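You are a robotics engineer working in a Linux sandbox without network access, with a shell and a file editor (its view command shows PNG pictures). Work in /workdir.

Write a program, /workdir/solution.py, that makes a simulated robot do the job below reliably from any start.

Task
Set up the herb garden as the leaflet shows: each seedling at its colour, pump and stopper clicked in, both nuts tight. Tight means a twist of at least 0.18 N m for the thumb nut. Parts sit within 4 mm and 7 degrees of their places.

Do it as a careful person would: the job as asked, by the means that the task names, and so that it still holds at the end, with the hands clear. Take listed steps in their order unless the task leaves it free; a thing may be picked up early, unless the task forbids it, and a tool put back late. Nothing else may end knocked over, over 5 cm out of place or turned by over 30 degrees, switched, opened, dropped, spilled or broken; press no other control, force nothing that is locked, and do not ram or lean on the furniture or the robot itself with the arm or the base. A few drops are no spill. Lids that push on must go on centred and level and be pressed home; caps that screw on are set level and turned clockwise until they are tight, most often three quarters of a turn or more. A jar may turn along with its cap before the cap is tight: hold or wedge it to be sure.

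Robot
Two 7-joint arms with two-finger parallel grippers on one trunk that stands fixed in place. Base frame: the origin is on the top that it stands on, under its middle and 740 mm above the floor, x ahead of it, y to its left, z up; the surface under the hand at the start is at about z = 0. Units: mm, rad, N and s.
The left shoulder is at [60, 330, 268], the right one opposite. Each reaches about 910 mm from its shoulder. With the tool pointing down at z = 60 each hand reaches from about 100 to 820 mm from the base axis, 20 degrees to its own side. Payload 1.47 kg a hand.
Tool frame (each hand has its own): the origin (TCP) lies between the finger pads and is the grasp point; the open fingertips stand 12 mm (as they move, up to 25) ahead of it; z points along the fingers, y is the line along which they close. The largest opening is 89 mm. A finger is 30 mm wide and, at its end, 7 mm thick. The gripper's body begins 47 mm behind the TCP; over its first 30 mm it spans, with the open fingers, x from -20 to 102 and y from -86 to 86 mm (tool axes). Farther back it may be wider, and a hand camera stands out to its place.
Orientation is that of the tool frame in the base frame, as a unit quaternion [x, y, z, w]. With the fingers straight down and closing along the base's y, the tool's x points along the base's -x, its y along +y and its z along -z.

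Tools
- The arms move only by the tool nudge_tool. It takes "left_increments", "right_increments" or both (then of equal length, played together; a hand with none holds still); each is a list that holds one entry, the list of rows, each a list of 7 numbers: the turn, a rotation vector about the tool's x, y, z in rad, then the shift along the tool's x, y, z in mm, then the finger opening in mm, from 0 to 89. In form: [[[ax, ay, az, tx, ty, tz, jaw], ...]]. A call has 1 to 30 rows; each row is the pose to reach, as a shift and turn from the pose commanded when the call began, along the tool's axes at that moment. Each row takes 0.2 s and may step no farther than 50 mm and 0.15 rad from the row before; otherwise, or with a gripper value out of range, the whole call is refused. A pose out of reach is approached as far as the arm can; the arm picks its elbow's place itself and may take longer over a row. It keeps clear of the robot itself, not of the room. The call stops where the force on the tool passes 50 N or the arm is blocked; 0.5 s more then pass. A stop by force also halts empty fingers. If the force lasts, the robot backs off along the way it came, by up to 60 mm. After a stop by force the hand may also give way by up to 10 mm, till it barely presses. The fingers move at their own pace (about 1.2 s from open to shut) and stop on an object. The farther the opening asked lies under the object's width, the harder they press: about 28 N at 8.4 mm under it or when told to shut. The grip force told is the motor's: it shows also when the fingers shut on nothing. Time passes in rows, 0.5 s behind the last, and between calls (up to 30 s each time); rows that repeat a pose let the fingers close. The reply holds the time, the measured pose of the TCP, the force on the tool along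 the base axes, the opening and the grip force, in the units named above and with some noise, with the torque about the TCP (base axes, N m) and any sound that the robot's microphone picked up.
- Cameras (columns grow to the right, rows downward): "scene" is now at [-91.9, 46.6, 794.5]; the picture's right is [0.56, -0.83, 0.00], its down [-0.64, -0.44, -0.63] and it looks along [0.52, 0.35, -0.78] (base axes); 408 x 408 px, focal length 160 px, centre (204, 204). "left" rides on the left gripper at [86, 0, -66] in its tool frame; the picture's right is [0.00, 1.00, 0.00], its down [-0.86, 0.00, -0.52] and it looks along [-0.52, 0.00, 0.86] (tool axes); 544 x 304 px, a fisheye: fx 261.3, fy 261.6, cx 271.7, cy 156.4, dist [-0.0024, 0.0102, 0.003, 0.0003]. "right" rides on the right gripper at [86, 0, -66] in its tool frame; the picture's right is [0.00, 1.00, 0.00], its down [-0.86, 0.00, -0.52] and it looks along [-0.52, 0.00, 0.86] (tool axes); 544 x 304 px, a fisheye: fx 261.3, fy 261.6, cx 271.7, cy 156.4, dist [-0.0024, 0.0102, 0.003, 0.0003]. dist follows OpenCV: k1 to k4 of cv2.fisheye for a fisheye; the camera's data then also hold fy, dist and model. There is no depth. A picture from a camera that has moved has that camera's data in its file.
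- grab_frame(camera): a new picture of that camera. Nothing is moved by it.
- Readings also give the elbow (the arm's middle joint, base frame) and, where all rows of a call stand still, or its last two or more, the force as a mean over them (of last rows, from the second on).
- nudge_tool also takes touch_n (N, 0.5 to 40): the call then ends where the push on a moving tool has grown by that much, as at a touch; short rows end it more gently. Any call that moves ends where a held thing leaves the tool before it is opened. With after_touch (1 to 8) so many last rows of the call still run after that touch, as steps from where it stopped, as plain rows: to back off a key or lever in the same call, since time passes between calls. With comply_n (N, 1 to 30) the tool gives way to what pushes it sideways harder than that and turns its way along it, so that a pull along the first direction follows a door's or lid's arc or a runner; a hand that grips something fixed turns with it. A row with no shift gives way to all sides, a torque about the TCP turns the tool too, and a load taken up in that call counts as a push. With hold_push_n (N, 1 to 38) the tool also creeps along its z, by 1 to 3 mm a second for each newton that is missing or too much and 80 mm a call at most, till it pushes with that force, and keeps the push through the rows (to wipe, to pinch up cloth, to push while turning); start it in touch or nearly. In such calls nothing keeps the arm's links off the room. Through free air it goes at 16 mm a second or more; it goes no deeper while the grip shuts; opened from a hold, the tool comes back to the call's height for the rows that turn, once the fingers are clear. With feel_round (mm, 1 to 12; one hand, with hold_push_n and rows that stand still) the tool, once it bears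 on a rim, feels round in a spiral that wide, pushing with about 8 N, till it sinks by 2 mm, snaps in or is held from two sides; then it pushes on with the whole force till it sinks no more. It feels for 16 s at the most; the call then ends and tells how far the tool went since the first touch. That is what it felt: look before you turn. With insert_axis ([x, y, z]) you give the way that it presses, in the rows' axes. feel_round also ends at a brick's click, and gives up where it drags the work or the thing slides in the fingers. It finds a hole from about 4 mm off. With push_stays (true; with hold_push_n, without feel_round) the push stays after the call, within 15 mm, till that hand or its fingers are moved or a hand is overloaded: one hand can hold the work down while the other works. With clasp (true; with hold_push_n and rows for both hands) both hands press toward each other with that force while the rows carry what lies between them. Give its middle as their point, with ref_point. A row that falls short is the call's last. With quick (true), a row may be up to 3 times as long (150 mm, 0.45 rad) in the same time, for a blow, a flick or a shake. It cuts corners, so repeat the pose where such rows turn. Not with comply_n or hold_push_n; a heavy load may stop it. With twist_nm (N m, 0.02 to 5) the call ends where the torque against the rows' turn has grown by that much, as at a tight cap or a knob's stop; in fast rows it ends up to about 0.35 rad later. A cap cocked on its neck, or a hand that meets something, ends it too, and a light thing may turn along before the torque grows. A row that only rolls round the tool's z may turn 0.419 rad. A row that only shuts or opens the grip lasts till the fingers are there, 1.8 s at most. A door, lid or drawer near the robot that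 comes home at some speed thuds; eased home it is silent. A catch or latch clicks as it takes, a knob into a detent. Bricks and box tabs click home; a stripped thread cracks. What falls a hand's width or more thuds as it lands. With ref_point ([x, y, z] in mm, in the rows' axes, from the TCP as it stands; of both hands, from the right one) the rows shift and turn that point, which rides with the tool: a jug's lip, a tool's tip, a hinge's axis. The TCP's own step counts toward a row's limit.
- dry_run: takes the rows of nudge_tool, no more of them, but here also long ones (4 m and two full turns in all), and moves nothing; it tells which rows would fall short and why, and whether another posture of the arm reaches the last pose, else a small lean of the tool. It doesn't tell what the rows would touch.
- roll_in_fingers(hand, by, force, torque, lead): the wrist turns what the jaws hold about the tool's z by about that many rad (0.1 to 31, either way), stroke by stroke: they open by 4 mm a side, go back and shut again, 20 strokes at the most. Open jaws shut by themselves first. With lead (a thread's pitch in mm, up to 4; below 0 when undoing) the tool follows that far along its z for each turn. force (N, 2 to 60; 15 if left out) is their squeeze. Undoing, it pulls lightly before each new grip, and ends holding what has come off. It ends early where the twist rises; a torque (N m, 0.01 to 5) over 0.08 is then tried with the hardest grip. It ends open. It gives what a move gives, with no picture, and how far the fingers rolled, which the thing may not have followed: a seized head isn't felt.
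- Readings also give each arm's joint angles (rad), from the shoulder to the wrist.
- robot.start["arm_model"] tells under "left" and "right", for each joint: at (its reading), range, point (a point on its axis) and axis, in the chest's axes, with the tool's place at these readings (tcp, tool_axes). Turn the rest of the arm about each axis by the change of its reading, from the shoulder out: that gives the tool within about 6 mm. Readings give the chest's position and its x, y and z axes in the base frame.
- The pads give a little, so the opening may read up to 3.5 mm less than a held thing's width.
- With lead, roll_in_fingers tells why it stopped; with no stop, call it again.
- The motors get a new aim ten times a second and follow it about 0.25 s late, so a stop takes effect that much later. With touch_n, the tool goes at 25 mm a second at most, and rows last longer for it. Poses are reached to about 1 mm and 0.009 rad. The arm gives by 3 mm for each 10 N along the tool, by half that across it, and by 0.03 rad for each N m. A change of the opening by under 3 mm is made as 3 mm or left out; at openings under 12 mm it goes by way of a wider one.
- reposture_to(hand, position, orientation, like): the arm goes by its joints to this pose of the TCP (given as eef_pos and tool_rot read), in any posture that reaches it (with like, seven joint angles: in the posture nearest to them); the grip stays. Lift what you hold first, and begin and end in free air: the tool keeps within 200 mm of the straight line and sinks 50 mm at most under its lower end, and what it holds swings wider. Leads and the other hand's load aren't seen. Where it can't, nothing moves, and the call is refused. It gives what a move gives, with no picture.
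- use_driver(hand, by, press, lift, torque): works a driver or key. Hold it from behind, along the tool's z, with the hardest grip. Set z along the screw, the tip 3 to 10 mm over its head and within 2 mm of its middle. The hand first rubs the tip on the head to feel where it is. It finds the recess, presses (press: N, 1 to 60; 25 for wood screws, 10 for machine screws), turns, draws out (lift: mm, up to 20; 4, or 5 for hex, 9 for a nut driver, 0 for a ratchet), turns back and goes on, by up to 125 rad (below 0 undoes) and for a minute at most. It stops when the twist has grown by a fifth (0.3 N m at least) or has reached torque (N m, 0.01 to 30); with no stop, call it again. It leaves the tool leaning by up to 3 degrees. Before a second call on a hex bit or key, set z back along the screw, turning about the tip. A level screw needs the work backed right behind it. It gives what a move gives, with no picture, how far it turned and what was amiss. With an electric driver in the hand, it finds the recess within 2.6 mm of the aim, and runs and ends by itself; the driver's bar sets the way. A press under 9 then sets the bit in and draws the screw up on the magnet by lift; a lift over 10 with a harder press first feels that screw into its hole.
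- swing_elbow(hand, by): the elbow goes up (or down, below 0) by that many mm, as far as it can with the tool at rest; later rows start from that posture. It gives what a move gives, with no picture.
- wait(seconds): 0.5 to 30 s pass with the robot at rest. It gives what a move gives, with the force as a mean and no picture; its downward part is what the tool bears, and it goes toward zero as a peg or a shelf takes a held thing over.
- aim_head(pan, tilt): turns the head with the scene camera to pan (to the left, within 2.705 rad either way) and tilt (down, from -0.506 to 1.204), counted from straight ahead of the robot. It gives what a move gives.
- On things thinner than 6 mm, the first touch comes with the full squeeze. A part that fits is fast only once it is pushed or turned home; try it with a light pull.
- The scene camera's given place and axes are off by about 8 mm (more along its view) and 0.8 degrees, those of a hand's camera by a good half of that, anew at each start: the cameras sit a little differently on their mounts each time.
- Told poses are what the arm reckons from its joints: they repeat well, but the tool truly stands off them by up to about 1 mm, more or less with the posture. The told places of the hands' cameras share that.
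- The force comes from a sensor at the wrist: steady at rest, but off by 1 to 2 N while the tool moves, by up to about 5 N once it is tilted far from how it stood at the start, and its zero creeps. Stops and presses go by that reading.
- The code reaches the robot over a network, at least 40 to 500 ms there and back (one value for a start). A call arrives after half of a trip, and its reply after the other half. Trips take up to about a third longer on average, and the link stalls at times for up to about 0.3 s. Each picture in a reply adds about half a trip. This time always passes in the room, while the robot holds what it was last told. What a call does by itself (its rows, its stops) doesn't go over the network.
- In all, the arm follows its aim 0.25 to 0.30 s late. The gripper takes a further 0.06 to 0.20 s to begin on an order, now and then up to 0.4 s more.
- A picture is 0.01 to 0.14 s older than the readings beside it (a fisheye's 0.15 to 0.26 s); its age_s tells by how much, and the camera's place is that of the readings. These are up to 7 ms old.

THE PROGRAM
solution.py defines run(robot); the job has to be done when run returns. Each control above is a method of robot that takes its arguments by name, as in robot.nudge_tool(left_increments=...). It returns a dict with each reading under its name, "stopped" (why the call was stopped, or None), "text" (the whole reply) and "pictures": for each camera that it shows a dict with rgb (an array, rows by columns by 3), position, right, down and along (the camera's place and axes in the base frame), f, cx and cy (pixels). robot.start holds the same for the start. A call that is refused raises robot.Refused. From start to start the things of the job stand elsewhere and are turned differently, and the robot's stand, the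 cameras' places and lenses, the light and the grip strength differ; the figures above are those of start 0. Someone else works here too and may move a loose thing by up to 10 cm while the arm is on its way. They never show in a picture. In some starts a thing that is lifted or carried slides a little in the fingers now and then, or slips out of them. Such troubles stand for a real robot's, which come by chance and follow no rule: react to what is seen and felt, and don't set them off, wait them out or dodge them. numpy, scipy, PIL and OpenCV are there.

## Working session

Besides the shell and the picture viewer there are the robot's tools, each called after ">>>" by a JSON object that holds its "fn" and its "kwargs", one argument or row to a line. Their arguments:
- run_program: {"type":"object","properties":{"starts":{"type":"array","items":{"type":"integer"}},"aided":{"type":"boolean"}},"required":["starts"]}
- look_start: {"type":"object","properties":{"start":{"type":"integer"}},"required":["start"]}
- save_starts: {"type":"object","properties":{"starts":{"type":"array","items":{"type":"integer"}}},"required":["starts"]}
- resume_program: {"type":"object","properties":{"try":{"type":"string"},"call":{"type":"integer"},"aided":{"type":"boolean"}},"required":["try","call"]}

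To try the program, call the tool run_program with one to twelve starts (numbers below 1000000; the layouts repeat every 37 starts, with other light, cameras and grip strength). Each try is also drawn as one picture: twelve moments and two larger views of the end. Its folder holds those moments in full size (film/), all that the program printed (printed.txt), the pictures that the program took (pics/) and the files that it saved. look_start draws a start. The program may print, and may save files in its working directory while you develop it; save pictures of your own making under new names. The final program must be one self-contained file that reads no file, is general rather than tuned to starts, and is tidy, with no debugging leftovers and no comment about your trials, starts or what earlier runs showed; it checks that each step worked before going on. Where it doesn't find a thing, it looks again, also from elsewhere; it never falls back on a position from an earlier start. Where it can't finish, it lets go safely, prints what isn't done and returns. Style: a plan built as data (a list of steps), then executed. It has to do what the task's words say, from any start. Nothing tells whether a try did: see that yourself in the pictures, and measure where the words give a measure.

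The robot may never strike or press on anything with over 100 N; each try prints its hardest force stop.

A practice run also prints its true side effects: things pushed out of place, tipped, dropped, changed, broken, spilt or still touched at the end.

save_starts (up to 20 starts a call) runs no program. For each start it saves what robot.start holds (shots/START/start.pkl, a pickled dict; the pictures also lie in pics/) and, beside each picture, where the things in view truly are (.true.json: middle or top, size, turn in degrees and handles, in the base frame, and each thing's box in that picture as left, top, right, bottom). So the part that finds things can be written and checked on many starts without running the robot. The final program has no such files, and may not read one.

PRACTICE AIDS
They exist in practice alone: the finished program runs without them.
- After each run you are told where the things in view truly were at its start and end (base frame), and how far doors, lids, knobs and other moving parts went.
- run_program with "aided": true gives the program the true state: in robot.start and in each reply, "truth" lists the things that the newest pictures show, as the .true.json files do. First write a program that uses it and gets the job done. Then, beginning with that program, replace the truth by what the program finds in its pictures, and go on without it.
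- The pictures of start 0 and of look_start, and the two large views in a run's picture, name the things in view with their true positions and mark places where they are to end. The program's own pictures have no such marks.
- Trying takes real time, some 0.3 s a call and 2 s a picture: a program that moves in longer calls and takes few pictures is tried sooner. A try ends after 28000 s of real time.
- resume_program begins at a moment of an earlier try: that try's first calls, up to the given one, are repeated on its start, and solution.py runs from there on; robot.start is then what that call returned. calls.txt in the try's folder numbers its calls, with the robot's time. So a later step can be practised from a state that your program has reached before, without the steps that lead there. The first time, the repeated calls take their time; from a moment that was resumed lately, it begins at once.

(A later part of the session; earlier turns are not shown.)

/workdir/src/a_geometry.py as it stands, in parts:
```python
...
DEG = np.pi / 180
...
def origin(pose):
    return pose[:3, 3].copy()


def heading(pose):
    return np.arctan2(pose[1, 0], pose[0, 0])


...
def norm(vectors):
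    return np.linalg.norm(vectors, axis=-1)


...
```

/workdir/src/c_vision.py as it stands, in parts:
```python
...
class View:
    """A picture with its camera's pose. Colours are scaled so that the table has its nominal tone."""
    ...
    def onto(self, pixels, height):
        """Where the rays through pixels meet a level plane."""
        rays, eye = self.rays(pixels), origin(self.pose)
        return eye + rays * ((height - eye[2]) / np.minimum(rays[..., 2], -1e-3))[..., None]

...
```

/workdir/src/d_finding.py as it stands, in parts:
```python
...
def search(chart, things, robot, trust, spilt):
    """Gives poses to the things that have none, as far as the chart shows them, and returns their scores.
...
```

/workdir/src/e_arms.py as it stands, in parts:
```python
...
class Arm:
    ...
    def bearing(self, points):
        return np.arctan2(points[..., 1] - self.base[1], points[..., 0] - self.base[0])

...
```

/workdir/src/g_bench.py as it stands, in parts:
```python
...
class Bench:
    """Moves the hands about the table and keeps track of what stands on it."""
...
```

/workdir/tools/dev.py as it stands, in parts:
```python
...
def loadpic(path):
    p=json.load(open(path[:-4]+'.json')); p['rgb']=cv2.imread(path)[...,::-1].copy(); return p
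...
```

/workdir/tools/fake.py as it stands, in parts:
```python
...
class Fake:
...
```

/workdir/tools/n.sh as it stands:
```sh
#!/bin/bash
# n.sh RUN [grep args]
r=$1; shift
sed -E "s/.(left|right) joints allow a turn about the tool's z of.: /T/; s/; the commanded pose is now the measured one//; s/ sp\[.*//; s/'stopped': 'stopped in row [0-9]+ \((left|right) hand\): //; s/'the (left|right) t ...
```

View /workdir/pics/m.png

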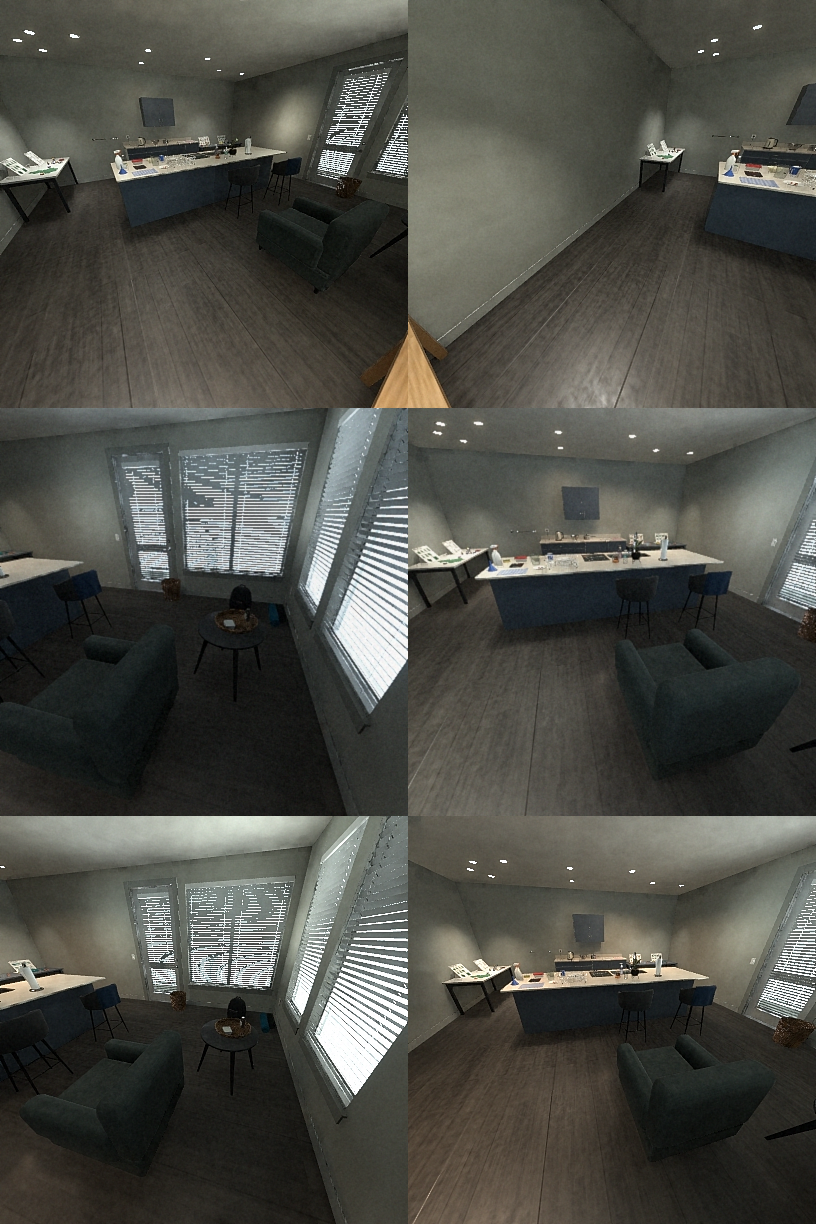

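```bash
cd /workdir; cat tools/fake.py; cat tools/seats.py; cat > /tmp/q.py <<'E'
import sys; sys.path.insert(0,'/workdir/tools')
from dev import *
exec(open('/workdir/tools/fake.py').read())
for k in range(37):
    b=Bench(Fake(k))
    print(k,round(heading(b.wall)/DEG),round(norm(origin(b.wall))),[(round(h.arm.bearing(origin(h.pose))/DEG),origin(h.pose).round(),b.parking[h][[0,2]].round(1)) for h in b.hands])
E
python3 /tmp/q.py | sed 's/array//g'
```

```text
# kinematic stand-in for the robot, for checking plans without the simulator
class Fake:
    class Refused(Exception): pass
    def __init__(s,k):
        s.start=pickle.load(open(f'/workdir/shots/{k}/start.pkl','rb')); s.st={a:b for a,b in s.start.items()}; s.arm={h:Arm(s.start,h) for h in('left','right')}; s.rows=0
    def reply(s,**kw): return {**s.st,'stopped':None,'text':'',**kw}
    def nudge_tool(s,**kw):
        for h in s.arm:
            if h+'_increments' not in kw: continue
            rows=np.array(kw[h+'_increments'][0]); assert 1<=len(rows)<=30,len(rows)
            P=pose_of(s.st[h+'_eef_pos'],Rotation.from_quat(s.st[h+'_tool_rot']).as_matrix()); prev=P; q=np.array(s.st[h+'_joint angles'])
            for r in rows:
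                N=displaced(P,np.r_[r[3:6],r[:3]]); assert norm(origin(N)-origin(prev))<50 and norm(turn_between(prev,N))<.15; prev=N
                q[0]+=q[2]*.1; q[2]*=.9
                q=s.arm[h].postures([N],q)[0][0]
            s.st.update({h+'_eef_pos':origin(N),h+'_tool_rot':Rotation.from_matrix(N[:3,:3]).as_quat(),h+'_joint angles':q,h+'_gripper_width':rows[-1,6]}); s.st['time_s']=round(s.st['time_s']+.2*len(rows)+.6,1)
        return s.reply()
    def grab_frame(s,camera): return s.reply()
    def swing_elbow(s,hand,by): return s.reply()
    def reposture_to(s,hand,position,orientation,like):
        s.st.update({hand+'_eef_pos':position,hand+'_tool_rot':orientation,hand+'_joint angles':like}); s.st['time_s']+=2; return s.reply()
exec(open('/workdir/tools/dev.py').read()); exec(open('/workdir/tools/fake.py').read())
for k in map(int,sys.argv[1:]):
    b=Bench(Fake(k)); b.unexplored=[]
    T=truths(k); tank=b.named('tank')[0]; P0=[t for t in T if t[0]=='tank'][0][1]
    try:
        c=cached_bench(k)
        for n in BY_THE_WALL: b.named(n)[0].pose=c.named(n)[0].pose
    except IndexError: pass
    keep={t:t.pose for t in b.things}
    worst={}
    u=unit((origin(P0)-b.hands[0].arm.base)*(1,1,0))
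    for d in (0,-8,8):
        for t in b.things: t.pose=keep[t]
        tank.pose=shift(*d*u)@P0
        for i,step in enumerate(PLAN):
            base=b.named(step.base)[0]; part=[t for t in b.named(step.part) if t.pose is None][0]
            part.pose=shift(3000,0,0)
            g=Goal(raised(base.pose@step.seat,step.drop),step.looks[0],step.finish is tighten)
            held,costs=grips(part.kind)
            c=[(arriving(b,h,part,g,held).min(0)+costs).min() for h in b.hands]
            worst.setdefault((i,step.part),[]).append(c)
            part.pose=base.pose@step.seat
    print(k,'; '.join(f'{n}{i} '+' '.join(f'{a:.0f}/{c:.0f}' for a,c in v) for (i,n),v in worst.items() if max(min(x) for x in v)>3.5),flush=True)
0 2 748 [(89, ([ 68., 730., 307.]), ([-2.8,  1.2])), (48, ([390.,  39., 336.]), ([-2.8,  1.2]))]
1 0 710 [(-35, ([375., 113., 332.]), ([-2.8,  1.2])), (25, ([ 337., -199.,  352.]), ([-2.8,  1.2]))]
2 0 750 [(-29, ([354., 168., 335.]), ([-2.8,  1.2])), (37, ([382., -86., 292.]), ([-2.8,  1.2]))]
3 0 745 [(-41, ([389.,  45., 284.]), ([-2.8,  1.2])), (-8, ([ 478., -391.,  290.]), ([-2.8,  1.2]))]
4 0 801 [(23, ([448., 492., 278.]), ([-2.8,  1.2])), (39, ([490.,  14., 275.]), ([-2.8,  1.2]))]
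5 0 740 [(-25, ([437., 152., 276.]), ([-2.8,  1.2])), (21, ([ 422., -192.,  306.]), ([-2.8,  1.2]))]
6 44 609 [(-41, ([462., -20., 329.]), ([0., 0.])), (-33, ([ 374., -531.,  298.]), ([-2.8,  1.2]))]
7 2 763 [(-15, ([394., 242., 312.]), ([-2.8,  1.2])), (32, ([ 366., -140.,  350.]), ([-2.8,  1.2]))]
8 0 742 [(-19, ([411., 213., 316.]), ([-2.8,  1.2])), (22, ([ 425., -182.,  257.]), ([-2.8,  1.2]))]
9 0 700 [(19, ([390., 441., 349.]), ([-2.8,  1.2])), (48, ([390.,  39., 277.]), ([-2.8,  1.2]))]
10 0 744 [(-30, ([357., 161., 345.]), ([-2.8,  1.2])), (29, ([ 448., -118.,  278.]), ([-2.8,  1.2]))]
11 0 763 [(-13, ([443., 244., 307.]), ([-2.8,  1.2])), (33, ([ 369., -131.,  341.]), ([-2.8,  1.2]))]
12 1 768 [(-23, ([324., 220., 363.]), ([-2.8,  1.2])), (27, ([ 443., -135.,  266.]), ([-2.8,  1.2]))]
13 2 749 [(89, ([ 68., 730., 346.]), ([-2.8,  1.2])), (41, ([462.,  19., 311.]), ([-2.8,  1.2]))]
14 1 764 [(15, ([405., 420., 263.]), ([-2.8,  1.2])), (51, ([384.,  76., 334.]), ([-2.8,  1.2]))]
15 0 767 [(-33, ([370., 128., 346.]), ([-2.8,  1.2])), (15, ([ 397., -238.,  277.]), ([-2.8,  1.2]))]
16 0 750 [(36, ([348., 538., 367.]), ([-2.8,  1.2])), (42, ([462.,  31., 285.]), ([-2.8,  1.2]))]
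17 0 700 [(89, ([ 69., 730., 365.]), ([-2.8,  1.2])), (41, ([462.,  20., 299.]), ([-2.8,  1.2]))]
18 0 749 [(-17, ([406., 222., 321.]), ([-2.8,  1.2])), (37, ([382., -88., 347.]), ([-2.8,  1.2]))]
19 0 758 [(-34, ([374., 115., 356.]), ([-2.8,  1.2])), (19, ([ 415., -206.,  315.]), ([-2.8,  1.2]))]
20 -1 743 [(-35, ([376., 108., 340.]), ([-2.8,  1.2])), (0, ([ 420., -330.,  274.]), ([-2.8,  1.2]))]
21 0 753 [(1, ([390., 336., 291.]), ([-2.8,  1.2])), (37, ([383., -85., 330.]), ([-2.8,  1.2]))]
22 0 750 [(89, ([ 69., 730., 357.]), ([-2.8,  1.2])), (49, ([389.,  44., 286.]), ([-2.8,  1.2]))]
23 0 760 [(-29, ([447., 119., 284.]), ([-2.8,  1.2])), (0, ([ 550., -330.,  284.]), ([-2.8,  1.2]))]
24 1 759 [(23, ([422., 482., 290.]), ([-2.8,  1.2])), (49, ([389.,  51., 322.]), ([-2.8,  1.2]))]
25 0 740 [(-34, ([372., 120., 302.]), ([-2.8,  1.2])), (7, ([ 453., -282.,  259.]), ([-2.8,  1.2]))]
26 0 700 [(-5, ([476., 292., 261.]), ([-2.8,  1.2])), (39, ([386., -65., 337.]), ([-2.8,  1.2]))]
27 0 700 [(17, ([377., 428., 328.]), ([-2.8,  1.2])), (48, ([390.,  36., 294.]), ([-2.8,  1.2]))]
28 2 741 [(89, ([ 68., 730., 283.]), ([-2.8,  1.2])), (48, ([389.,  40., 330.]), ([-2.8,  1.2]))]
29 0 693 [(-31, ([362., 150., 357.]), ([-2.8,  1.2])), (22, ([ 426., -182.,  282.]), ([-2.8,  1.2]))]
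30 0 770 [(-54, ([319., -29., 366.]), ([-2.8,  1.2])), (-21, ([ 432., -474.,  286.]), ([-2.8,  1.2]))]
31 0 780 [(-17, ([406., 222., 322.]), ([-2.8,  1.2])), (27, ([527., -88., 364.]), ([-2.8,  1.2]))]
32 0 700 [(-10, ([458., 262., 300.]), ([-2.8,  1.2])), (35, ([ 377., -107.,  315.]), ([-2.8,  1.2]))]
33 45 580 [(-41, ([462., -18., 293.]), ([0.6, 0. ])), (-29, ([ 398., -520.,  366.]), ([-2.8,  1.2]))]
34 -46 568 [(-27, ([346., 183., 335.]), ([-2.8,  1.2])), (35, ([ 376., -107.,  339.]), ([0.6, 0. ]))]
35 4 766 [(89, ([ 68., 730., 291.]), ([-2.8,  1.2])), (41, ([462.,  25., 294.]), ([-2.8,  1.2]))]
36 0 749 [(-1, ([426., 322., 268.]), ([-2.8,  1.2])), (41, ([389., -45., 297.]), ([-2.8,  1.2]))]
```

```bash
cd /workdir; ls runs/031_start0/pics; cat > /tmp/q.py <<'E'
import sys; sys.path.insert(0,'/workdir/tools')
from dev import *
f=sorted(glob.glob('/workdir/runs/031_start0/pics/*scene.png'))[-1]
v=View(loadpic(f))
print(v.onto(np.array([[445-408,347],[520-408,287],[600-408,222],[635-408,193]],float),-740.))
exec(open('/workdir/tools/fake.py').read())
print([round(Bench(Fake(k)).middle) for k in range(37)])
E
python3 /tmp/q.py
```

```text
000_left.json
000_left.png
000_right.json
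000_right.png
000_scene.json
000_scene.png
002_scene.json
002_scene.png
004_scene.json
004_scene.png
[[  -53.19 -1452.35  -740.  ]
 [ -651.55 -1427.23  -740.  ]
 [-2059.95 -1385.85  -740.  ]
 [-3456.39 -1358.51  -740.  ]]
[392, 94, 226, 21, 339, 114, -364, 194, 190, 229, 167, 164, 172, 333, 320, 102, 290, 289, 178, 131, 128, 202, 396, 132, 316, 126, 148, 293, 330, 128, 26, 182, 149, -328, 205, 349, 172]
```

```bash
cd /workdir; tools/n.sh 030_start23 | awk '$1>=462' | cut -c1-170 | grep -v "locate \(nut\|stopper\)" | tail -52; sed -n 668,692p runs/030_start23/calls.txt | tr '\n' ';'
```

```text
 500   938 TROUBLE the right hand fell short of [157. 204. 288.]
 501   939 TROUBLE the right hand fell short of [157. 204. 288.]
 506   949 load lamp q0.36 n175 [-0.0 -0.6 -0.0][0.0 0.1 -0.0] T[10.0 1.0 -1.3]t3
 506   949 load lamp q0.62 n194 [-1.4 2.3 -0.1][11.5 2.9 0.2] T[10.0 1.0 -1.3]t3
 510   956 lowered right p[459.9 -487.2 34.5] F[0.3 0.4 -1.5] M[-0.20 0.09 -0.04] w46.4 g25.7 off[-0.0 0.4 1.1] 
 523   981 locate tank q0.87 n365 [-0.2 0.1 0.0] at [129.5 203.6 -0.0] T[-0.5 -1.6 0.0]t0
 523   981 pick lamp right c2.7 pitch 20 at [464.0 -460.5 0.0]
 532   995 locate lamp q0.88 n261 [10.8 -1.8 -1.0][-0.3 -0.6 0.3] at [465.8 -449.7 -1.0] T[-0.8 0.8 1.0]t0
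 534  1000 locate lamp q0.79 n193 [-0.1 0.1 -1.0][0.9 0.9 0.0] at [465.7 -449.8 -1.9] T[-0.8 0.8 1.9]t0
 537  1006 gripped right p[466.6 -479.0 30.7] F[1.3 0.2 -1.1] M[-0.03 0.17 0.01] w46.0 g27.3 off[0.4 -0.2 -0.3] 
 542  1016 TROUBLE reposture_to was refused: it found no way there; nothing moved
 544  1018 TROUBLE reposture_to was refused: it found no way there; nothing moved
 548  1025 load lamp q0.57 n117 [0.0 0.2 -0.0][0.0 -0.1 0.0] T[-1.9 -0.6 1.0]t1
 548  1025 load lamp q0.60 n119 [3.1 0.4 0.5][2.0 -2.1 0.1] T[-1.9 -0.6 1.0]t1
 552  1033 lowered right p[464.6 -490.2 30.7] F[1.3 -0.3 0.6] M[-0.05 0.19 0.00] w46.0 g27.4 off[0.6 -0.4 -4.8] 
 566  1060 locate tank q0.85 n361 [-0.2 -0.1 0.0] at [129.3 203.5 -0.0] T[-0.3 -1.5 0.0]t0
 566  1060 pick lamp right c6.2 pitch 30 at [464.0 -460.5 0.0]
 575  1076 locate lamp q0.85 n197 [2.0 -1.3 -0.9][0.1 0.7 -0.5] at [465.3 -458.5 -0.9] T[-0.3 -1.6 0.9]t0
 577  1081 locate lamp q0.70 n230 [0.3 -0.2 -1.6][-1.1 -0.6 -0.0] at [465.4 -458.2 -2.5] T[-0.3 -1.8 2.5]t0
 580  1088 gripped right p[464.5 -464.4 31.3] F[1.5 0.1 -1.1] M[0.01 0.18 0.06] w46.0 g28.0 off[-0.3 -0.2 0.3] 
 585  1097 TROUBLE reposture_to was refused: it found no way there; nothing moved
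 587  1099 TROUBLE reposture_to was refused: it found no way there; nothing moved
 591  1106 load lamp q0.45 n226 [0.1 -0.5 -0.0][0.0 -0.1 -0.0] T[-2.1 0.0 2.2]t1
 591  1106 load lamp q0.51 n229 [3.5 -0.6 -0.0][-3.2 -0.1 -0.0] T[-2.1 0.0 2.2]t1
 593  1112 lowered right p[464.3 -467.0 31.2] F[1.3 -0.2 -1.9] M[0.03 0.14 0.06] w46.0 g27.4 off[0.3 -0.3 -5.6] 
 607  1140 locate tank q0.86 n364 [0.1 -0.1 0.0] at [129.4 203.4 -0.0] T[-0.4 -1.4 0.0]t0
 607  1140 pick lamp right c7.3 pitch 40 at [464.0 -460.5 0.0]
 614  1155 locate lamp q0.88 n240 [-2.1 -1.1 -0.4][-0.3 0.9 -0.0] at [465.1 -462.6 -0.4] T[-1.0 -0.5 0.4]t0
 616  1160 locate lamp q0.83 n196 [0.4 -0.1 -1.5][0.6 -0.6 0.0] at [465.1 -462.2 -1.9] T[-1.2 -0.8 1.9]t0
 619  1167 gripped right p[465.5 -469.7 32.1] F[0.8 0.3 -0.2] M[0.08 0.23 0.12] w46.0 g28.0 off[0.2 0.1 0.6] 
 624  1176 TROUBLE reposture_to was refused: it found no way there; nothing moved
 626  1178 TROUBLE reposture_to was refused: it found no way there; nothing moved
 630  1185 load lamp q0.64 n136 [0.1 0.8 -0.0][-0.0 -0.2 0.0] T[0.7 -0.1 2.5]t1
 630  1185 load lamp q0.70 n133 [-0.9 0.9 3.9][0.3 -2.2 0.1] T[0.7 -0.1 2.5]t1
 634  1194 lowered right p[463.6 -468.2 31.7] F[0.9 -0.3 -0.2] M[0.03 0.21 0.08] w46.0 g28.1 off[-0.4 -0.0 -5.3] 
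 650  1222 locate tank q0.84 n278 [-0.2 -0.8 0.0] at [129.2 202.6 -0.0] T[-0.2 -0.6 0.0]t0
 650  1222 pick lamp left c8.6 pitch 50 at [464.0 -460.5 0.0]
 659  1241 locate lamp q0.90 n243 [-1.4 0.9 -0.5][0.3 -0.7 0.1] at [463.1 -461.9 -0.5] T[-0.1 -0.0 0.5]t0
 661  1246 locate lamp q0.86 n222 [-0.3 -0.2 -0.7][-0.2 0.1 0.0] at [463.2 -462.1 -1.2] T[-0.2 0.2 1.2]t0
 664  1252 gripped left p[462.8 -426.9 32.4] F[0.0 0.2 0.2] M[0.14 0.06 0.05] w46.0 g26.1 off[-0.5 0.1 -0.3] 
 671  1265 load lamp q0.03 n195 [-0.2 0.0 0.1][0.0 0.2 -0.0] T[-2.3 -5.0 2.2]t6
 671  1265 load lamp q0.07 n203 [3.6 -2.3 -0.9][-2.9 -0.6 -0.2] T[-2.3 -5.0 2.2]t6
 673  1269 lowered left p[161.8 202.6 269.9] F[-0.5 -1.9 -1.3] M[0.04 -0.08 0.08] w48.0 g27.9 off[-3.0 -0.4 40.7] 
 674  1281 felt left p[162.9 204.3 193.9] F[-0.1 -0.4 -0.9] M[0.05 -0.19 -0.04] w47.3 g27.9 off {SANK', T[0.349, -6.283], went: [0.1, 1.3, -18.8], 'stopped in row 2 (left
 676  1287 lowered left p[162.8 204.4 222.8] F[-0.1 -0.4 -1.5] M[0.05 -0.12 -0.07] w47.3 g28.0 off[-0.1 0.1 -6.4] 
 681  1295 locate tank q0.70 n113 [-0.3 -0.4 0.0][0.0 0.0 0.1] at [128.9 202.2 -0.0] T[0.1 -0.2 0.0]t0
 681  1295 locate lamp q0.13 n233 [1.7 -2.1 0.0][0.0 0.0 1.7] at [130.7 200.1 196.0] T[-3.7 -54.1 -89.0]t11
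 691  1310 locate tank q0.62 n411 [-0.4 0.3 0.0][0.0 0.0 0.1] at [128.5 202.5 -0.0] T[0.5 -0.5 0.0]t0
 691  1310 locate lamp q0.10 n825 [4.5 -2.4 0.0][0.0 0.0 2.0] at [133.1 200.2 196.0] T[-6.1 -54.2 -89.0]t11
 691  1310 locate lamp q0.16 n873 [-6.7 -14.4 -4.2][13.1 4.3 -1.8] at [122.1 188.0 191.8] T[4.3 -40.2 -84.6]t11
 691  1310 TROUBLE the lamp is not where it was
 704  1331 locate lamp q0.18 n854 [1.2 4.5 -58.8][34.2 11.0 3.0] at [119.0 205.6 135.6] T[5.0 -52.9 -25.8]t11
668 1281.3 s nudge_tool;669 1285.7 s nudge_tool;670 1287.0 s nudge_tool;671 1288.0 s nudge_tool;672 1290.5 s nudge_tool;673 1292.5 s nudge_tool;674 1294.8 s nudge_tool;675 1294.9 s grab_frame;676 1297.9 s reposture_to;677 1299.5 s reposture_to;678 1300.7 s nudge_tool;679 1300.8 s grab_frame;680 1303.4 s reposture_to;681 1305.2 s reposture_to;682 1306.9 s reposture_to;683 1308.5 s reposture_to;684 1309.8 s nudge_tool;685 1309.9 s grab_frame;686 1314.4 s reposture_to;687 1315.6 s reposture_to;688 1316.8 s nudge_tool;689 1317.0 s grab_frame;690 1319.6 s reposture_to;691 1321.2 s reposture_to;692 1322.7 s reposture_to;
```

View /workdir/runs/030_start23/film.png

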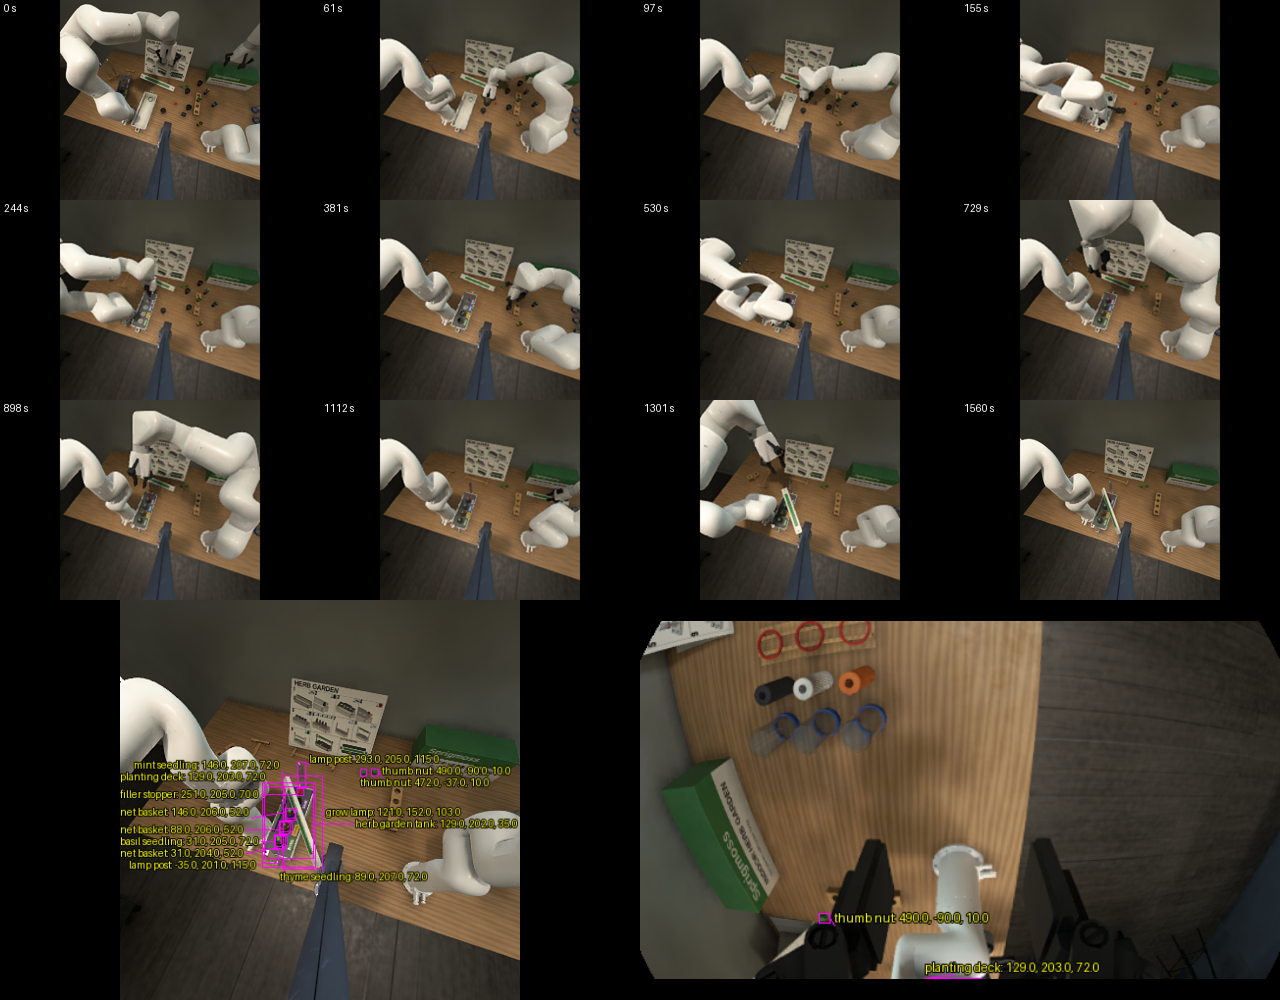

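```bash
cd /workdir; for r in runs/02[4-9]_* runs/030_*; do b=$(basename $r); [ -f $r/notes.txt ] && echo -n "$b " && awk '/STEP lamp/{f=1} /STEP nut/{f=0} f' $r/notes.txt | grep -E "lowered|felt|load lamp|TROUBLE" | sed -E 's/.*load lamp (q\S+) (n\S+).*(T\[.*)/\1 \2 \3/; s/.*lowered.*F\[(.*)\] M.*off\[(.*)\].*/L(\2)/; s/.*felt.*/FELT/; s/.*TROUBLE.*/TR/' | tr '\n' ' ' | cut -c1-230; echo; done | grep q
```

```text
024_start11 q0.54 n139 T[1.8 0.4 2.8]t0 q0.50 n138 T[1.8 0.4 2.8]t0 L(0.4 0.2 -2.7) 
024_start12 q0.49 n102 T[-0.2 -0.0 1.9]t2 q0.49 n98 T[-0.2 -0.0 1.9]t2 L(0.4 -0.5 -1.6) 
024_start13 q0.58 n116 T[0.9 -0.1 1.0]t1 q0.61 n115 T[0.9 -0.1 1.0]t1 L(0.6 0.7 -0.7) 
024_start14 q0.51 n122 T[-1.7 -0.6 2.0]t1 q0.51 n113 T[-1.7 -0.6 2.0]t1 L(-0.4 0.8 -1.4) 
025_start12 q0.51 n103 T[-0.1 0.3 1.1]t1 q0.51 n97 T[-0.1 0.3 1.1]t1 L(0.1 -0.9 -1.2) 
025_start9 q0.34 n148 T[-1.7 -0.1 1.5]t3 q0.51 n140 T[-1.7 -0.1 1.5]t3 L(0.6 -0.2 13.0) FELT L(0.8 0.0 -1.4) 
026_start0 q0.57 n140 T[-0.6 -0.1 0.7]t1 q0.71 n135 T[-0.6 -0.1 0.7]t1 L(0.2 0.1 -0.6) 
026_start10 q0.50 n106 T[-3.2 -0.7 1.6]t7 q0.61 n111 T[-3.2 -0.7 1.6]t7 L(0.6 -0.2 26.6) FELT L(0.1 0.0 -0.7) 
026_start17 q0.69 n200 T[-0.3 -0.2 1.7]t0 q0.71 n200 T[-0.3 -0.2 1.7]t0 L(0.1 0.5 -2.0) 
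026_start19 q0.58 n124 T[-2.3 -0.7 1.5]t2 q0.57 n120 T[-2.3 -0.7 1.5]t2 L(1.0 0.4 26.4) FELT L(0.2 0.3 -1.3) 
026_start2 q0.54 n96 T[0.2 -0.6 1.9]t1 q0.56 n94 T[0.2 -0.6 1.9]t1 L(-0.5 -0.1 -1.7) 
027_start16 q0.51 n170 T[-0.7 0.4 -3.0]t0 q0.67 n176 T[-0.7 0.4 -3.0]t0 L(0.1 0.4 3.4) 
027_start20 q0.34 n159 T[0.7 0.2 2.5]t12 q0.63 n119 T[0.7 0.2 2.5]t12 L(3.0 -0.4 58.4) FELT L(-0.1 0.0 15.2) FELT L(0.1 0.4 0.0) 
027_start22 q0.54 n145 T[2.0 0.3 1.6]t0 q0.66 n142 T[2.0 0.3 1.6]t0 L(0.1 1.3 -1.5) 
027_start24 q0.55 n105 T[-1.2 -0.2 2.3]t1 q0.59 n101 T[-1.2 -0.2 2.3]t1 L(-0.1 1.2 -1.4) 
029_start25 q0.57 n115 T[-2.0 0.0 1.9]t7 q0.59 n113 T[-2.0 0.0 1.9]t7 L(0.1 0.1 -0.8) 
029_start26 q0.50 n112 T[-2.1 0.6 2.6]t1 q0.57 n107 T[-2.1 0.6 2.6]t1 L(-0.2 -0.9 -2.0) 
029_start28 q0.53 n162 T[0.1 -0.3 1.8]t1 q0.58 n157 T[0.1 -0.3 1.8]t1 L(0.4 0.2 -1.6) 
029_start29 q0.51 n222 T[0.6 -0.4 3.1]t1 q0.65 n221 T[0.6 -0.4 3.1]t1 L(0.6 0.2 -2.5) 
029_start30 q0.43 n108 T[-0.4 -0.1 2.2]t2 q0.56 n103 T[-0.4 -0.1 2.2]t2 L(-0.0 -0.1 -1.4) 
030_start21 q0.43 n86 T[-0.2 -0.9 3.8]t7 q0.73 n79 T[-0.2 -0.9 3.8]t7 L(-0.3 0.2 15.4) FELT L(0.1 0.6 0.9) 
030_start23 TR TR q0.36 n175 T[10.0 1.0 -1.3]t3 q0.62 n194 T[10.0 1.0 -1.3]t3 L(-0.0 0.4 1.1) TR TR q0.57 n117 T[-1.9 -0.6 1.0]t1 q0.60 n119 T[-1.9 -0.6 1.0]t1 L(0.6 -0.4 -4.8) TR TR q0.45 n226 T[-2.1 0.0 2.2]t1 q0.51 n229 T[-2.1 0.0 2.2]t1 L
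030_start31 q0.45 n105 T[-0.8 -0.0 3.1]t2 q0.50 n96 T[-0.8 -0.0 3.1]t2 L(0.0 -0.3 -2.3) 
030_start32 q0.56 n114 T[-3.5 0.4 1.5]t5 q0.60 n108 T[-3.5 0.4 1.5]t5 L(0.3 -0.2 26.7) FELT L(0.6 -0.2 -0.9) 
030_start33 q0.55 n115 T[-2.4 0.0 2.5]t3 q0.67 n112 T[-2.4 0.0 2.5]t3 L(0.1 -0.3 26.3) FELT L(-0.1 -0.3 -1.7) 
```

```bash
cd /workdir; cat > /tmp/q.py <<'E'
import re,glob,collections
import numpy as np
D=collections.defaultdict(list)
for f in sorted(glob.glob('/workdir/runs/0[23]*/notes.txt')):
    if f.split('/')[-2]<'024': continue
    step=None; last=None
    for l in list(open(f))+['0 0 STEP end']:
        w=l.split()
        if w[2]=='STEP':
            if last is not None: D[step if step not in('basil','thyme','mint','sage') else 'herb'].append(last)
            step=w[3]; last=None
        if w[2]=='lowered': last=float(re.search(r'off\[(.*?)\]',l).group(1).split()[2])
for k,v in D.items(): print(k,len(v),np.round(np.percentile(v,[0,3,10,50,90,97,100]),1))
E
python3 /tmp/q.py; tools/n.sh 030_start33 | awk '$1>=495 && $1<=712' | cut -c1-150 | grep -v "locate tank" | head -90
```

```text
pump 34 [-6.3 -3.3 -1.6  1.4  7.8  9.4 20.3]
deck 17 [-2.4 -2.3 -1.7 -0.1  0.3  0.4  0.4]
stopper 27 [-5.7 -0.6  1.1  1.3  5.1  7.3  9. ]
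herb 100 [-2.  -1.6 -1.   0.6  1.6  3.1  4.9]
post 50 [-0.6 -0.3 -0.2 -0.   0.4  2.7  6.9]
lamp 25 [-6.4 -3.7 -2.4 -1.4 -0.2  1.6  3.4]
nut 47 [-3.1 -1.1 -0.8 -0.1  0.2  0.4  0.5]
basket 1 [-3.3 -3.3 -3.3 -3.3 -3.3 -3.3 -3.3]
 499   975 locate post q0.62 n75 [-1.3 -0.2 0.0][0.0 0.0 0.8] at [135.5 165.4 6.0] T[0.5 -0.4 0.0]t0
 501   980 locate post q0.50 n106 [0.2 -0.1 0.0][0.0 0.0 -2.8] at [135.7 165.4 6.0] T[0.3 -0.4 0.0]t0
 504   988 gripped right p[133.8 164.6 191.8] F[-0.1 0.1 0.1] M[0.00 -0.03 0.01] w16.0 g23.3 off[0.3 0.2 0.8] 
 510   997 load post q0.44 n38 [1.1 -0.0 -0.0] T[-0.5 -0.1 0.2]t0
 510   997 load post q0.74 n37 [-13.2 -1.6 -0.6][-0.0 4.7 -0.0] T[-0.5 -0.1 0.2]t0
 512  1000 load post q0.64 n37 [-0.0 0.3 0.0][-0.0 0.1 0.0] T[3.8 1.4 1.2]t4
 512  1000 load post q0.82 n37 [-5.1 0.4 0.0][-0.0 1.5 0.0] T[3.8 1.4 1.2]t4
 517  1008 lowered right p[115.5 -195.8 245.1] F[-0.1 0.0 0.4] M[-0.02 -0.02 0.01] w16.0 g23.4 off[0.0 0.4 52.4] 
 522  1015 lowered right p[115.6 -197.7 245.1] F[-0.2 -0.1 0.2] M[-0.03 -0.02 0.02] w16.0 g23.7 off[-0.0 0.5 52.4] 
 527  1022 lowered right p[115.2 -193.7 244.8] F[-0.4 -0.2 0.2] M[0.00 -0.05 0.02] w16.0 g23.4 off[-0.1 0.5 52.1] 
 532  1030 lowered right p[117.6 -196.3 245.1] F[-0.5 -0.2 0.0] M[0.01 -0.01 0.03] w16.0 g23.8 off[0.6 -0.2 52.4] 
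 537  1037 lowered right p[113.8 -195.7 244.9] F[-0.3 0.0 0.3] M[-0.03 -0.03 0.02] w16.0 g23.7 off[-0.2 0.6 52.2] 
 540  1042 lowered right p[115.8 -199.7 245.2] F[-0.1 -0.2 0.0] M[0.01 -0.06 0.02] w16.0 g23.8 off[0.1 0.5 52.5] 
 545  1050 lowered right p[115.8 -191.4 244.6] F[-0.2 -0.3 0.1] M[-0.01 -0.03 0.02] w16.0 g23.4 off[0.6 0.8 51.9] 
 548  1055 lowered right p[117.2 -197.5 244.8] F[-0.1 0.1 0.0] M[-0.05 -0.02 0.02] w16.0 g23.0 off[0.1 0.6 52.1] 
 551  1060 lowered right p[114.4 -194.1 244.6] F[-0.3 -0.2 0.2] M[0.00 -0.03 0.02] w16.0 g22.7 off[0.6 0.2 51.9] 
 556  1067 lowered right p[114.5 -197.9 244.9] F[-0.2 0.0 0.1] M[0.03 -0.03 0.01] w16.0 g23.2 off[0.4 0.4 52.2] 
 561  1074 lowered right p[116.5 -193.7 244.6] F[0.0 -0.2 0.2] M[0.03 0.01 0.01] w16.0 g23.4 off[-0.3 0.4 51.9] 
 563  1078 TROUBLE the post does not go in
 565  1079 load post q0.60 n37 [2.0 -0.2 0.0][0.0 -0.4 0.0] T[4.0 0.6 2.0]t5
 565  1079 load post q0.59 n47 [-15.3 -0.8 0.9][-0.0 4.1 -0.0] T[4.0 0.6 2.0]t5
 567  1082 load post q0.64 n38 [-0.7 -0.5 0.0][-0.0 0.3 -0.0] T[4.4 1.5 1.5]t5
 567  1082 load post q0.83 n35 [-8.0 -0.6 2.1][-0.0 1.0 -0.0] T[4.4 1.5 1.5]t5
 571  1088 lowered right p[115.3 -195.3 244.8] F[-0.1 -0.1 0.3] M[0.01 -0.01 0.01] w16.0 g23.6 off[-0.1 0.6 52.1] 
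 574  1093 lowered right p[115.7 -197.0 245.0] F[-0.3 0.0 0.1] M[0.01 -0.03 0.01] w16.0 g22.6 off[0.1 0.9 52.3] 
 579  1101 lowered right p[115.4 -194.0 244.6] F[-0.2 0.0 0.5] M[-0.02 -0.02 0.02] w16.0 g23.3 off[0.1 -0.1 51.9] 
 584  1108 lowered right p[117.9 -195.6 244.9] F[-0.3 -0.1 0.4] M[-0.03 -0.05 0.02] w16.0 g23.1 off[1.0 0.2 52.2] 
 589  1116 lowered right p[114.7 -195.2 244.8] F[-0.2 -0.2 0.4] M[0.01 -0.01 0.02] w16.0 g22.9 off[0.8 0.8 52.1] 
 594  1123 lowered right p[115.4 -199.2 244.8] F[-0.1 -0.2 0.3] M[-0.01 -0.02 0.02] w16.0 g22.8 off[-0.3 0.7 52.1] 
 599  1131 lowered right p[115.5 -191.9 244.4] F[-0.2 -0.3 0.1] M[0.00 -0.03 0.02] w16.0 g23.6 off[0.3 -0.0 51.7] 
 604  1138 lowered right p[116.9 -197.3 245.0] F[-0.1 -0.1 0.1] M[0.01 -0.08 0.02] w16.0 g23.2 off[-0.2 0.5 52.3] 
 609  1146 lowered right p[113.8 -193.4 244.7] F[-0.2 -0.1 0.4] M[0.02 -0.02 0.02] w16.0 g23.6 off[-0.0 0.6 52.0] 
 614  1153 lowered right p[114.6 -198.0 244.8] F[-0.3 -0.1 0.4] M[-0.01 -0.05 0.02] w16.0 g23.3 off[0.5 -0.0 52.1] 
 619  1160 lowered right p[116.7 -193.5 244.4] F[-0.3 -0.2 0.6] M[-0.01 -0.05 0.02] w16.0 g22.7 off[-0.1 0.3 51.7] 
 621  1164 TROUBLE the post does not go in
 625  1169 load post q0.23 n64 [-0.4 0.2 -0.0] T[4.5 1.7 2.5]t5
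 625  1169 load post q0.43 n60 [14.1 0.4 2.1][0.0 -4.9 0.0] T[4.5 1.7 2.5]t5
 629  1180 lowered right p[55.3 117.5 185.0] F[-0.3 0.2 2.5] M[-0.01 -0.05 0.00] w16.0 g23.1 off[0.1 0.0 -4.7] 
 632  1185 pick post right c1.0 pitch 10 at [59.2 115.9 0.0]
 637  1194 locate post q0.40 n74 [-13.0 3.0 0.0][0.0 0.0 0.1] at [46.3 118.9 0.0] T[-95.3 -0.9 -101.0]t90
 639  1199 locate post q0.40 n106 [0.2 -1.7 0.0][0.0 0.0 -0.8] at [46.4 117.2 0.0] T[-95.4 0.8 -101.0]t90
 642  1207 gripped right p[49.5 117.2 185.2] F[-0.4 -0.1 0.1] M[0.02 -0.06 0.00] w6.4 g0.0 off[0.7 0.1 0.2] 
 644  1211 TROUBLE the post is not where it was
 670  1253 locate post q0.94 n335 [-0.0 -0.7 191.2][-179.9 -0.0 -0.0] at [59.6 118.4 8.0] T[-13.6 -0.5 -0.0]t90
 670  1253 pick post left c4.5 pitch 50 at [59.6 118.4 8.0]
 679  1268 locate post q0.93 n120 [0.0 -0.6 2.0][-0.2 0.0 -0.0] at [57.6 117.8 8.0] T[-11.6 -0.3 -0.0]t90
 681  1272 locate post q0.89 n157 [0.0 -0.0 -3.4] at [61.0 117.7 8.0] T[-15.0 -0.3 -0.0]t90
 684  1279 gripped left p[-72.6 117.9 30.6] F[-1.4 -1.1 -0.2] M[0.12 -0.18 0.10] w16.0 g24.4 off[0.3 -0.6 -0.0] 
 694  1297 load post q0.41 n138 [1.4 -0.1 -0.0][-0.0 -0.1 0.0] T[0.2 -0.2 15.6]t0
 694  1297 load post q0.61 n123 [4.3 1.6 -18.9][0.2 -1.0 -0.0] T[0.2 -0.2 15.6]t0
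 694  1297 TROUBLE the tank is not where it was
 703  1316 load post q0.17 n140 [0.2 -0.2 0.0] T[-0.3 -0.1 14.8]t0
 703  1316 load post q0.60 n131 [7.7 -1.4 -1.6][-0.6 -1.9 -0.0] T[-0.3 -0.1 14.8]t0
 707  1326 lowered left p[-50.2 115.8 132.1] F[-1.3 -1.1 -0.1] M[0.10 -0.11 0.15] w16.0 g24.6 off[0.4 -0.0 -5.5] 
```

```bash
cd /workdir; tools/n.sh 025_start12 | awk '$1>=395 && $1<=432' | cut -c1-150; python3 - <<'E'
import re,glob,collections
import numpy as np
D=collections.defaultdict(list)
for f in sorted(glob.glob('/workdir/runs/0[23]*/notes.txt')):
    if f.split('/')[-2]<'024': continue
    fresh=False
    for l in open(f):
        w=l.split()
        if w[2]=='gripped': fresh=True
        if w[2]=='load' and fresh and ' T[' in l:
            fresh=False; t=[float(x) for x in re.search(r' T\[(.*?)\]',l).group(1).split()]; tilt=int(l.split(']t')[-1])
            n=w[3] if w[3] not in('basil','thyme','mint','sage') else 'herb'
            if tilt<45: D[n].append(t+[tilt])
for k,v in D.items():
    v=np.array(v); print(k,len(v),'x',np.sort(v[:,0])[[0,1,-2,-1]],'z',np.sort(v[:,2])[[0,1,2,-2,-1]],'tilt',np.sort(v[:,3])[-6:])
E
```

```text
 395   692 locate post q0.60 n99 [0.1 -1.1 0.0][0.0 0.0 0.4] at [313.2 688.4 6.0] T[-0.2 -1.4 -0.0]t0
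 398   699 gripped left p[313.1 688.4 188.8] F[-0.4 0.3 0.3] M[-0.06 -0.07 -0.03] w16.0 g23.2 off[-0.1 -0.0 0.0] 
 402   710 CHAOS post [335.2 412.4 279.1]
 402   710 TROUBLE the held thing left the tool
 409   718 locate post q0.74 n114 [-0.0 8.0 0.5][2.2 -0.1 0.4] at [334.4 404.9 6.5] T[1.0 2.9 -0.4]t0
 409   718 pick post left c0.1 pitch 0 at [334.4 404.9 6.5]
 413   721 locate post q0.81 n53 [2.1 3.8 -0.4][1.0 -0.6 -0.9] at [332.0 401.2 6.2] T[2.1 4.8 -0.1]t0
 415   726 locate post q0.67 n84 [-0.9 1.8 0.9][0.6 0.2 -0.2] at [332.7 399.4 7.3] T[1.6 5.4 -1.0]t0
 418   733 gripped left p[335.3 411.2 190.0] F[0.1 0.4 0.0] M[-0.06 -0.10 -0.04] w16.0 g24.3 off[-0.3 -0.2 0.4] 
 424   743 load post q0.39 n58 [0.3 0.8 0.0][-0.0 0.2 0.0] T[-5.5 0.0 -1.1]t4
 424   743 load post q0.55 n62 [-10.1 0.4 -5.7][-0.0 5.8 0.0] T[-5.5 0.0 -1.1]t4
 424   743 locate tank q0.90 n212 [0.7 -0.4 0.0][0.0 0.0 -0.1] at [320.0 248.9 -0.0] T[-0.0 -0.9 0.0]t0
 426   746 load post q0.39 n57 [0.3 0.6 0.0][-0.0 0.2 0.0] T[-5.7 0.7 -0.4]t4
 426   746 load post q0.41 n57 [-4.8 0.4 2.0][-0.0 0.9 0.0] T[-5.7 0.7 -0.4]t4
 426   746 locate tank q0.86 n218 [-0.1 -0.0 -0.0] at [320.0 249.0 -0.0] T[0.0 -1.0 0.0]t0
 431   752 lowered left p[334.6 411.7 243.6] F[-0.6 0.2 0.5] M[-0.05 -0.01 -0.04] w16.0 g23.4 off[0.0 -0.6 54.5] 
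pump 54 x [-2.7 -1.8  0.9  0.9] z [-2.7 -1.4 -1.   1.8  2.1] tilt [1. 1. 1. 1. 1. 1.]
deck 28 x [-1.5 -1.4  1.   2.4] z [-10.3  -9.   -5.1   1.5   1.8] tilt [ 1.  1.  1.  1.  6. 11.]
basket 110 x [-1.9 -1.9  1.4  1.8] z [-1.1 -0.9 -0.9  0.7  0.8] tilt [1. 1. 1. 1. 1. 2.]
herb 104 x [-2.4 -2.3  1.6  1.7] z [-5.1 -4.9 -3.9  1.9  2.3] tilt [1. 1. 1. 1. 2. 2.]
post 53 x [-5.5 -1.8  0.7  0.8] z [-1.5 -1.1 -0.8  0.7 15.6] tilt [0. 0. 1. 1. 1. 4.]
lamp 29 x [-3.5 -3.2  2.  10. ] z [-3.  -1.3  0.7  3.1  3.8] tilt [ 5.  6.  7.  7.  7. 12.]
nut 57 x [-2.8 -1.8  1.1  3.4] z [-4.9 -0.9 -0.7  1.3  1.5] tilt [1. 1. 1. 1. 2. 3.]
stopper 8 x [-1.4 -1.2  0.7  0.9] z [-3.  -0.8 -0.4  0.1  0.2] tilt [0. 0. 0. 0. 1. 2.]
```

```bash
cd /workdir; tools/n.sh 030_start32 | awk '$1>=184 && $1<=482' | cut -c1-190 | grep -v "locate \(tank\|basket\|basil\|thyme\|stopper\|nut\)" | sed -E 's/ F\[.*g0.0//' | head -90
```

```text
 184   412 pick pump right c1.6 pitch 0 at [148.0 4.8 0.0]
 190   422 locate pump q0.88 n100 [1.1 1.9 0.0] at [149.1 6.7 0.0] T[-1.1 -1.7 0.0]t0
 192   427 locate pump q0.80 n138 [-0.0 0.1 0.0] at [149.1 6.8 0.0] T[-1.1 -1.8 0.0]t0
 195   435 gripped right p[148.8 6.9 42.6] F[-0.6 0.4 0.1] M[-0.07 -0.09 0.00] w33.6 g25.2 off[-0.3 0.1 0.6] 
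 199   444 TROUBLE stopped (right hand): the held thing left the tool
 244   527 locate pump q0.78 n170 [0.0 0.6 -0.7][-0.2 0.0 -0.0] at [28.7 56.9 16.8] T[-0.4 -0.0 0.2]t90
 244   527 shove right p[59.6 -757.1 500.1] off[34.9 -838.2 469.9] pump [ 59.75 -50.14   0.  ]
 303   654 locate pump q0.72 n232 [0.0 0.6 0.3][0.3 0.0 0.0] at [73.8 10.7 16.8] T[-0.6 0.2 0.2]t90
 303   654 shove left p[59.2 756.2 501.0] off[-38.3 729.1 469.4] pump [-17.02 -96.51   0.  ]
 363   783 locate pump q0.75 n61 [0.0 -0.1 -0.1][-1.2 0.0 -0.0] at [54.0 -59.4 16.8] T[0.1 -1.2 0.2]t90
 363   783 shove left p[59.2 756.7 500.6] off[59.2 846.4 469.0] pump [76.21 44.    0.  ]
 416   895 locate pump q0.87 n267 [0.0 0.2 0.6][0.1 0.0 0.0] at [133.1 -32.4 16.8] T[-0.3 -0.6 0.2]t90
 416   895 pick pump left c2.7 pitch 80 at [133.1 -32.4 16.8]
 434   956 locate pump q0.90 n85 [0.0 -0.4 -0.2][-0.4 0.0 -0.0] at [133.2 -32.8 16.8] T[-0.4 -0.3 0.2]t90
 436   962 locate pump q0.85 n111 [0.0 -0.6 -0.2][-0.3 0.0 -0.0] at [133.3 -33.4 16.8] T[-0.5 0.1 0.2]t90
 439   969 gripped left p[113.6 -31.0 30.2] F[0.5 0.7 0.5] M[-0.10 0.07 -0.02] w33.6 g24.0 off[0.3 -0.5 0.6] 
 446   983 load pump q0.85 n69 [0.0 -0.2 1.2][-0.0 -0.1 0.0] T[-0.1 -0.4 0.5]t90
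 446   983 load pump q0.91 n67 [-0.7 -0.1 1.9][-0.0 -0.9 0.0] T[-0.1 -0.4 0.5]t90
 450   992 lowered left p[145.1 4.6 30.2] F[0.0 0.1 -0.1] M[-0.04 0.01 0.01] w33.1 g24.6 off[0.2 -0.2 -3.0] 
 453   998 TROUBLE no hand can take the part to its place
 453   998 pick pump left c5.0 pitch 40 at [125.0 4.8 16.8]
 458  1015 locate pump q0.84 n84 [0.0 0.1 1.1][0.1 0.0 0.0] at [126.1 4.7 16.8] T[-1.1 -0.7 0.2]t90
 460  1021 locate pump q0.74 n113 [0.0 0.1 0.4][-0.1 0.0 -0.0] at [126.5 4.6 16.8] T[-1.5 -0.6 0.2]t90
 463  1029 gripped left p[154.1 4.4 29.3] F[0.1 -0.1 0.0] M[-0.01 0.03 0.02] w33.6 g25.5 off[-0.4 -0.2 0.4] 
 467  1036 TROUBLE reposture_to was refused: it found no way there; nothing moved
 469  1038 TROUBLE reposture_to was refused: it found no way there; nothing moved
 471  1041 TROUBLE reposture_to was refused: it found no way there; nothing moved
 476  1049 load pump q0.69 n95 [1.7 0.2 0.0][-0.0 -0.1 0.0] T[-0.1 0.2 -1.0]t0
 476  1049 load pump q0.73 n93 [2.1 0.2 0.8][0.0 3.4 -0.0] T[-0.1 0.2 -1.0]t0
 480  1058 lowered left p[139.2 -4.6 28.8] F[0.3 0.5 0.2] M[-0.03 0.03 0.01] w33.6 g26.2 off[0.0 -0.5 -1.8] 
 482  1062 pick pump right c1.6 pitch 0 at [148.0 4.8 0.0]
```

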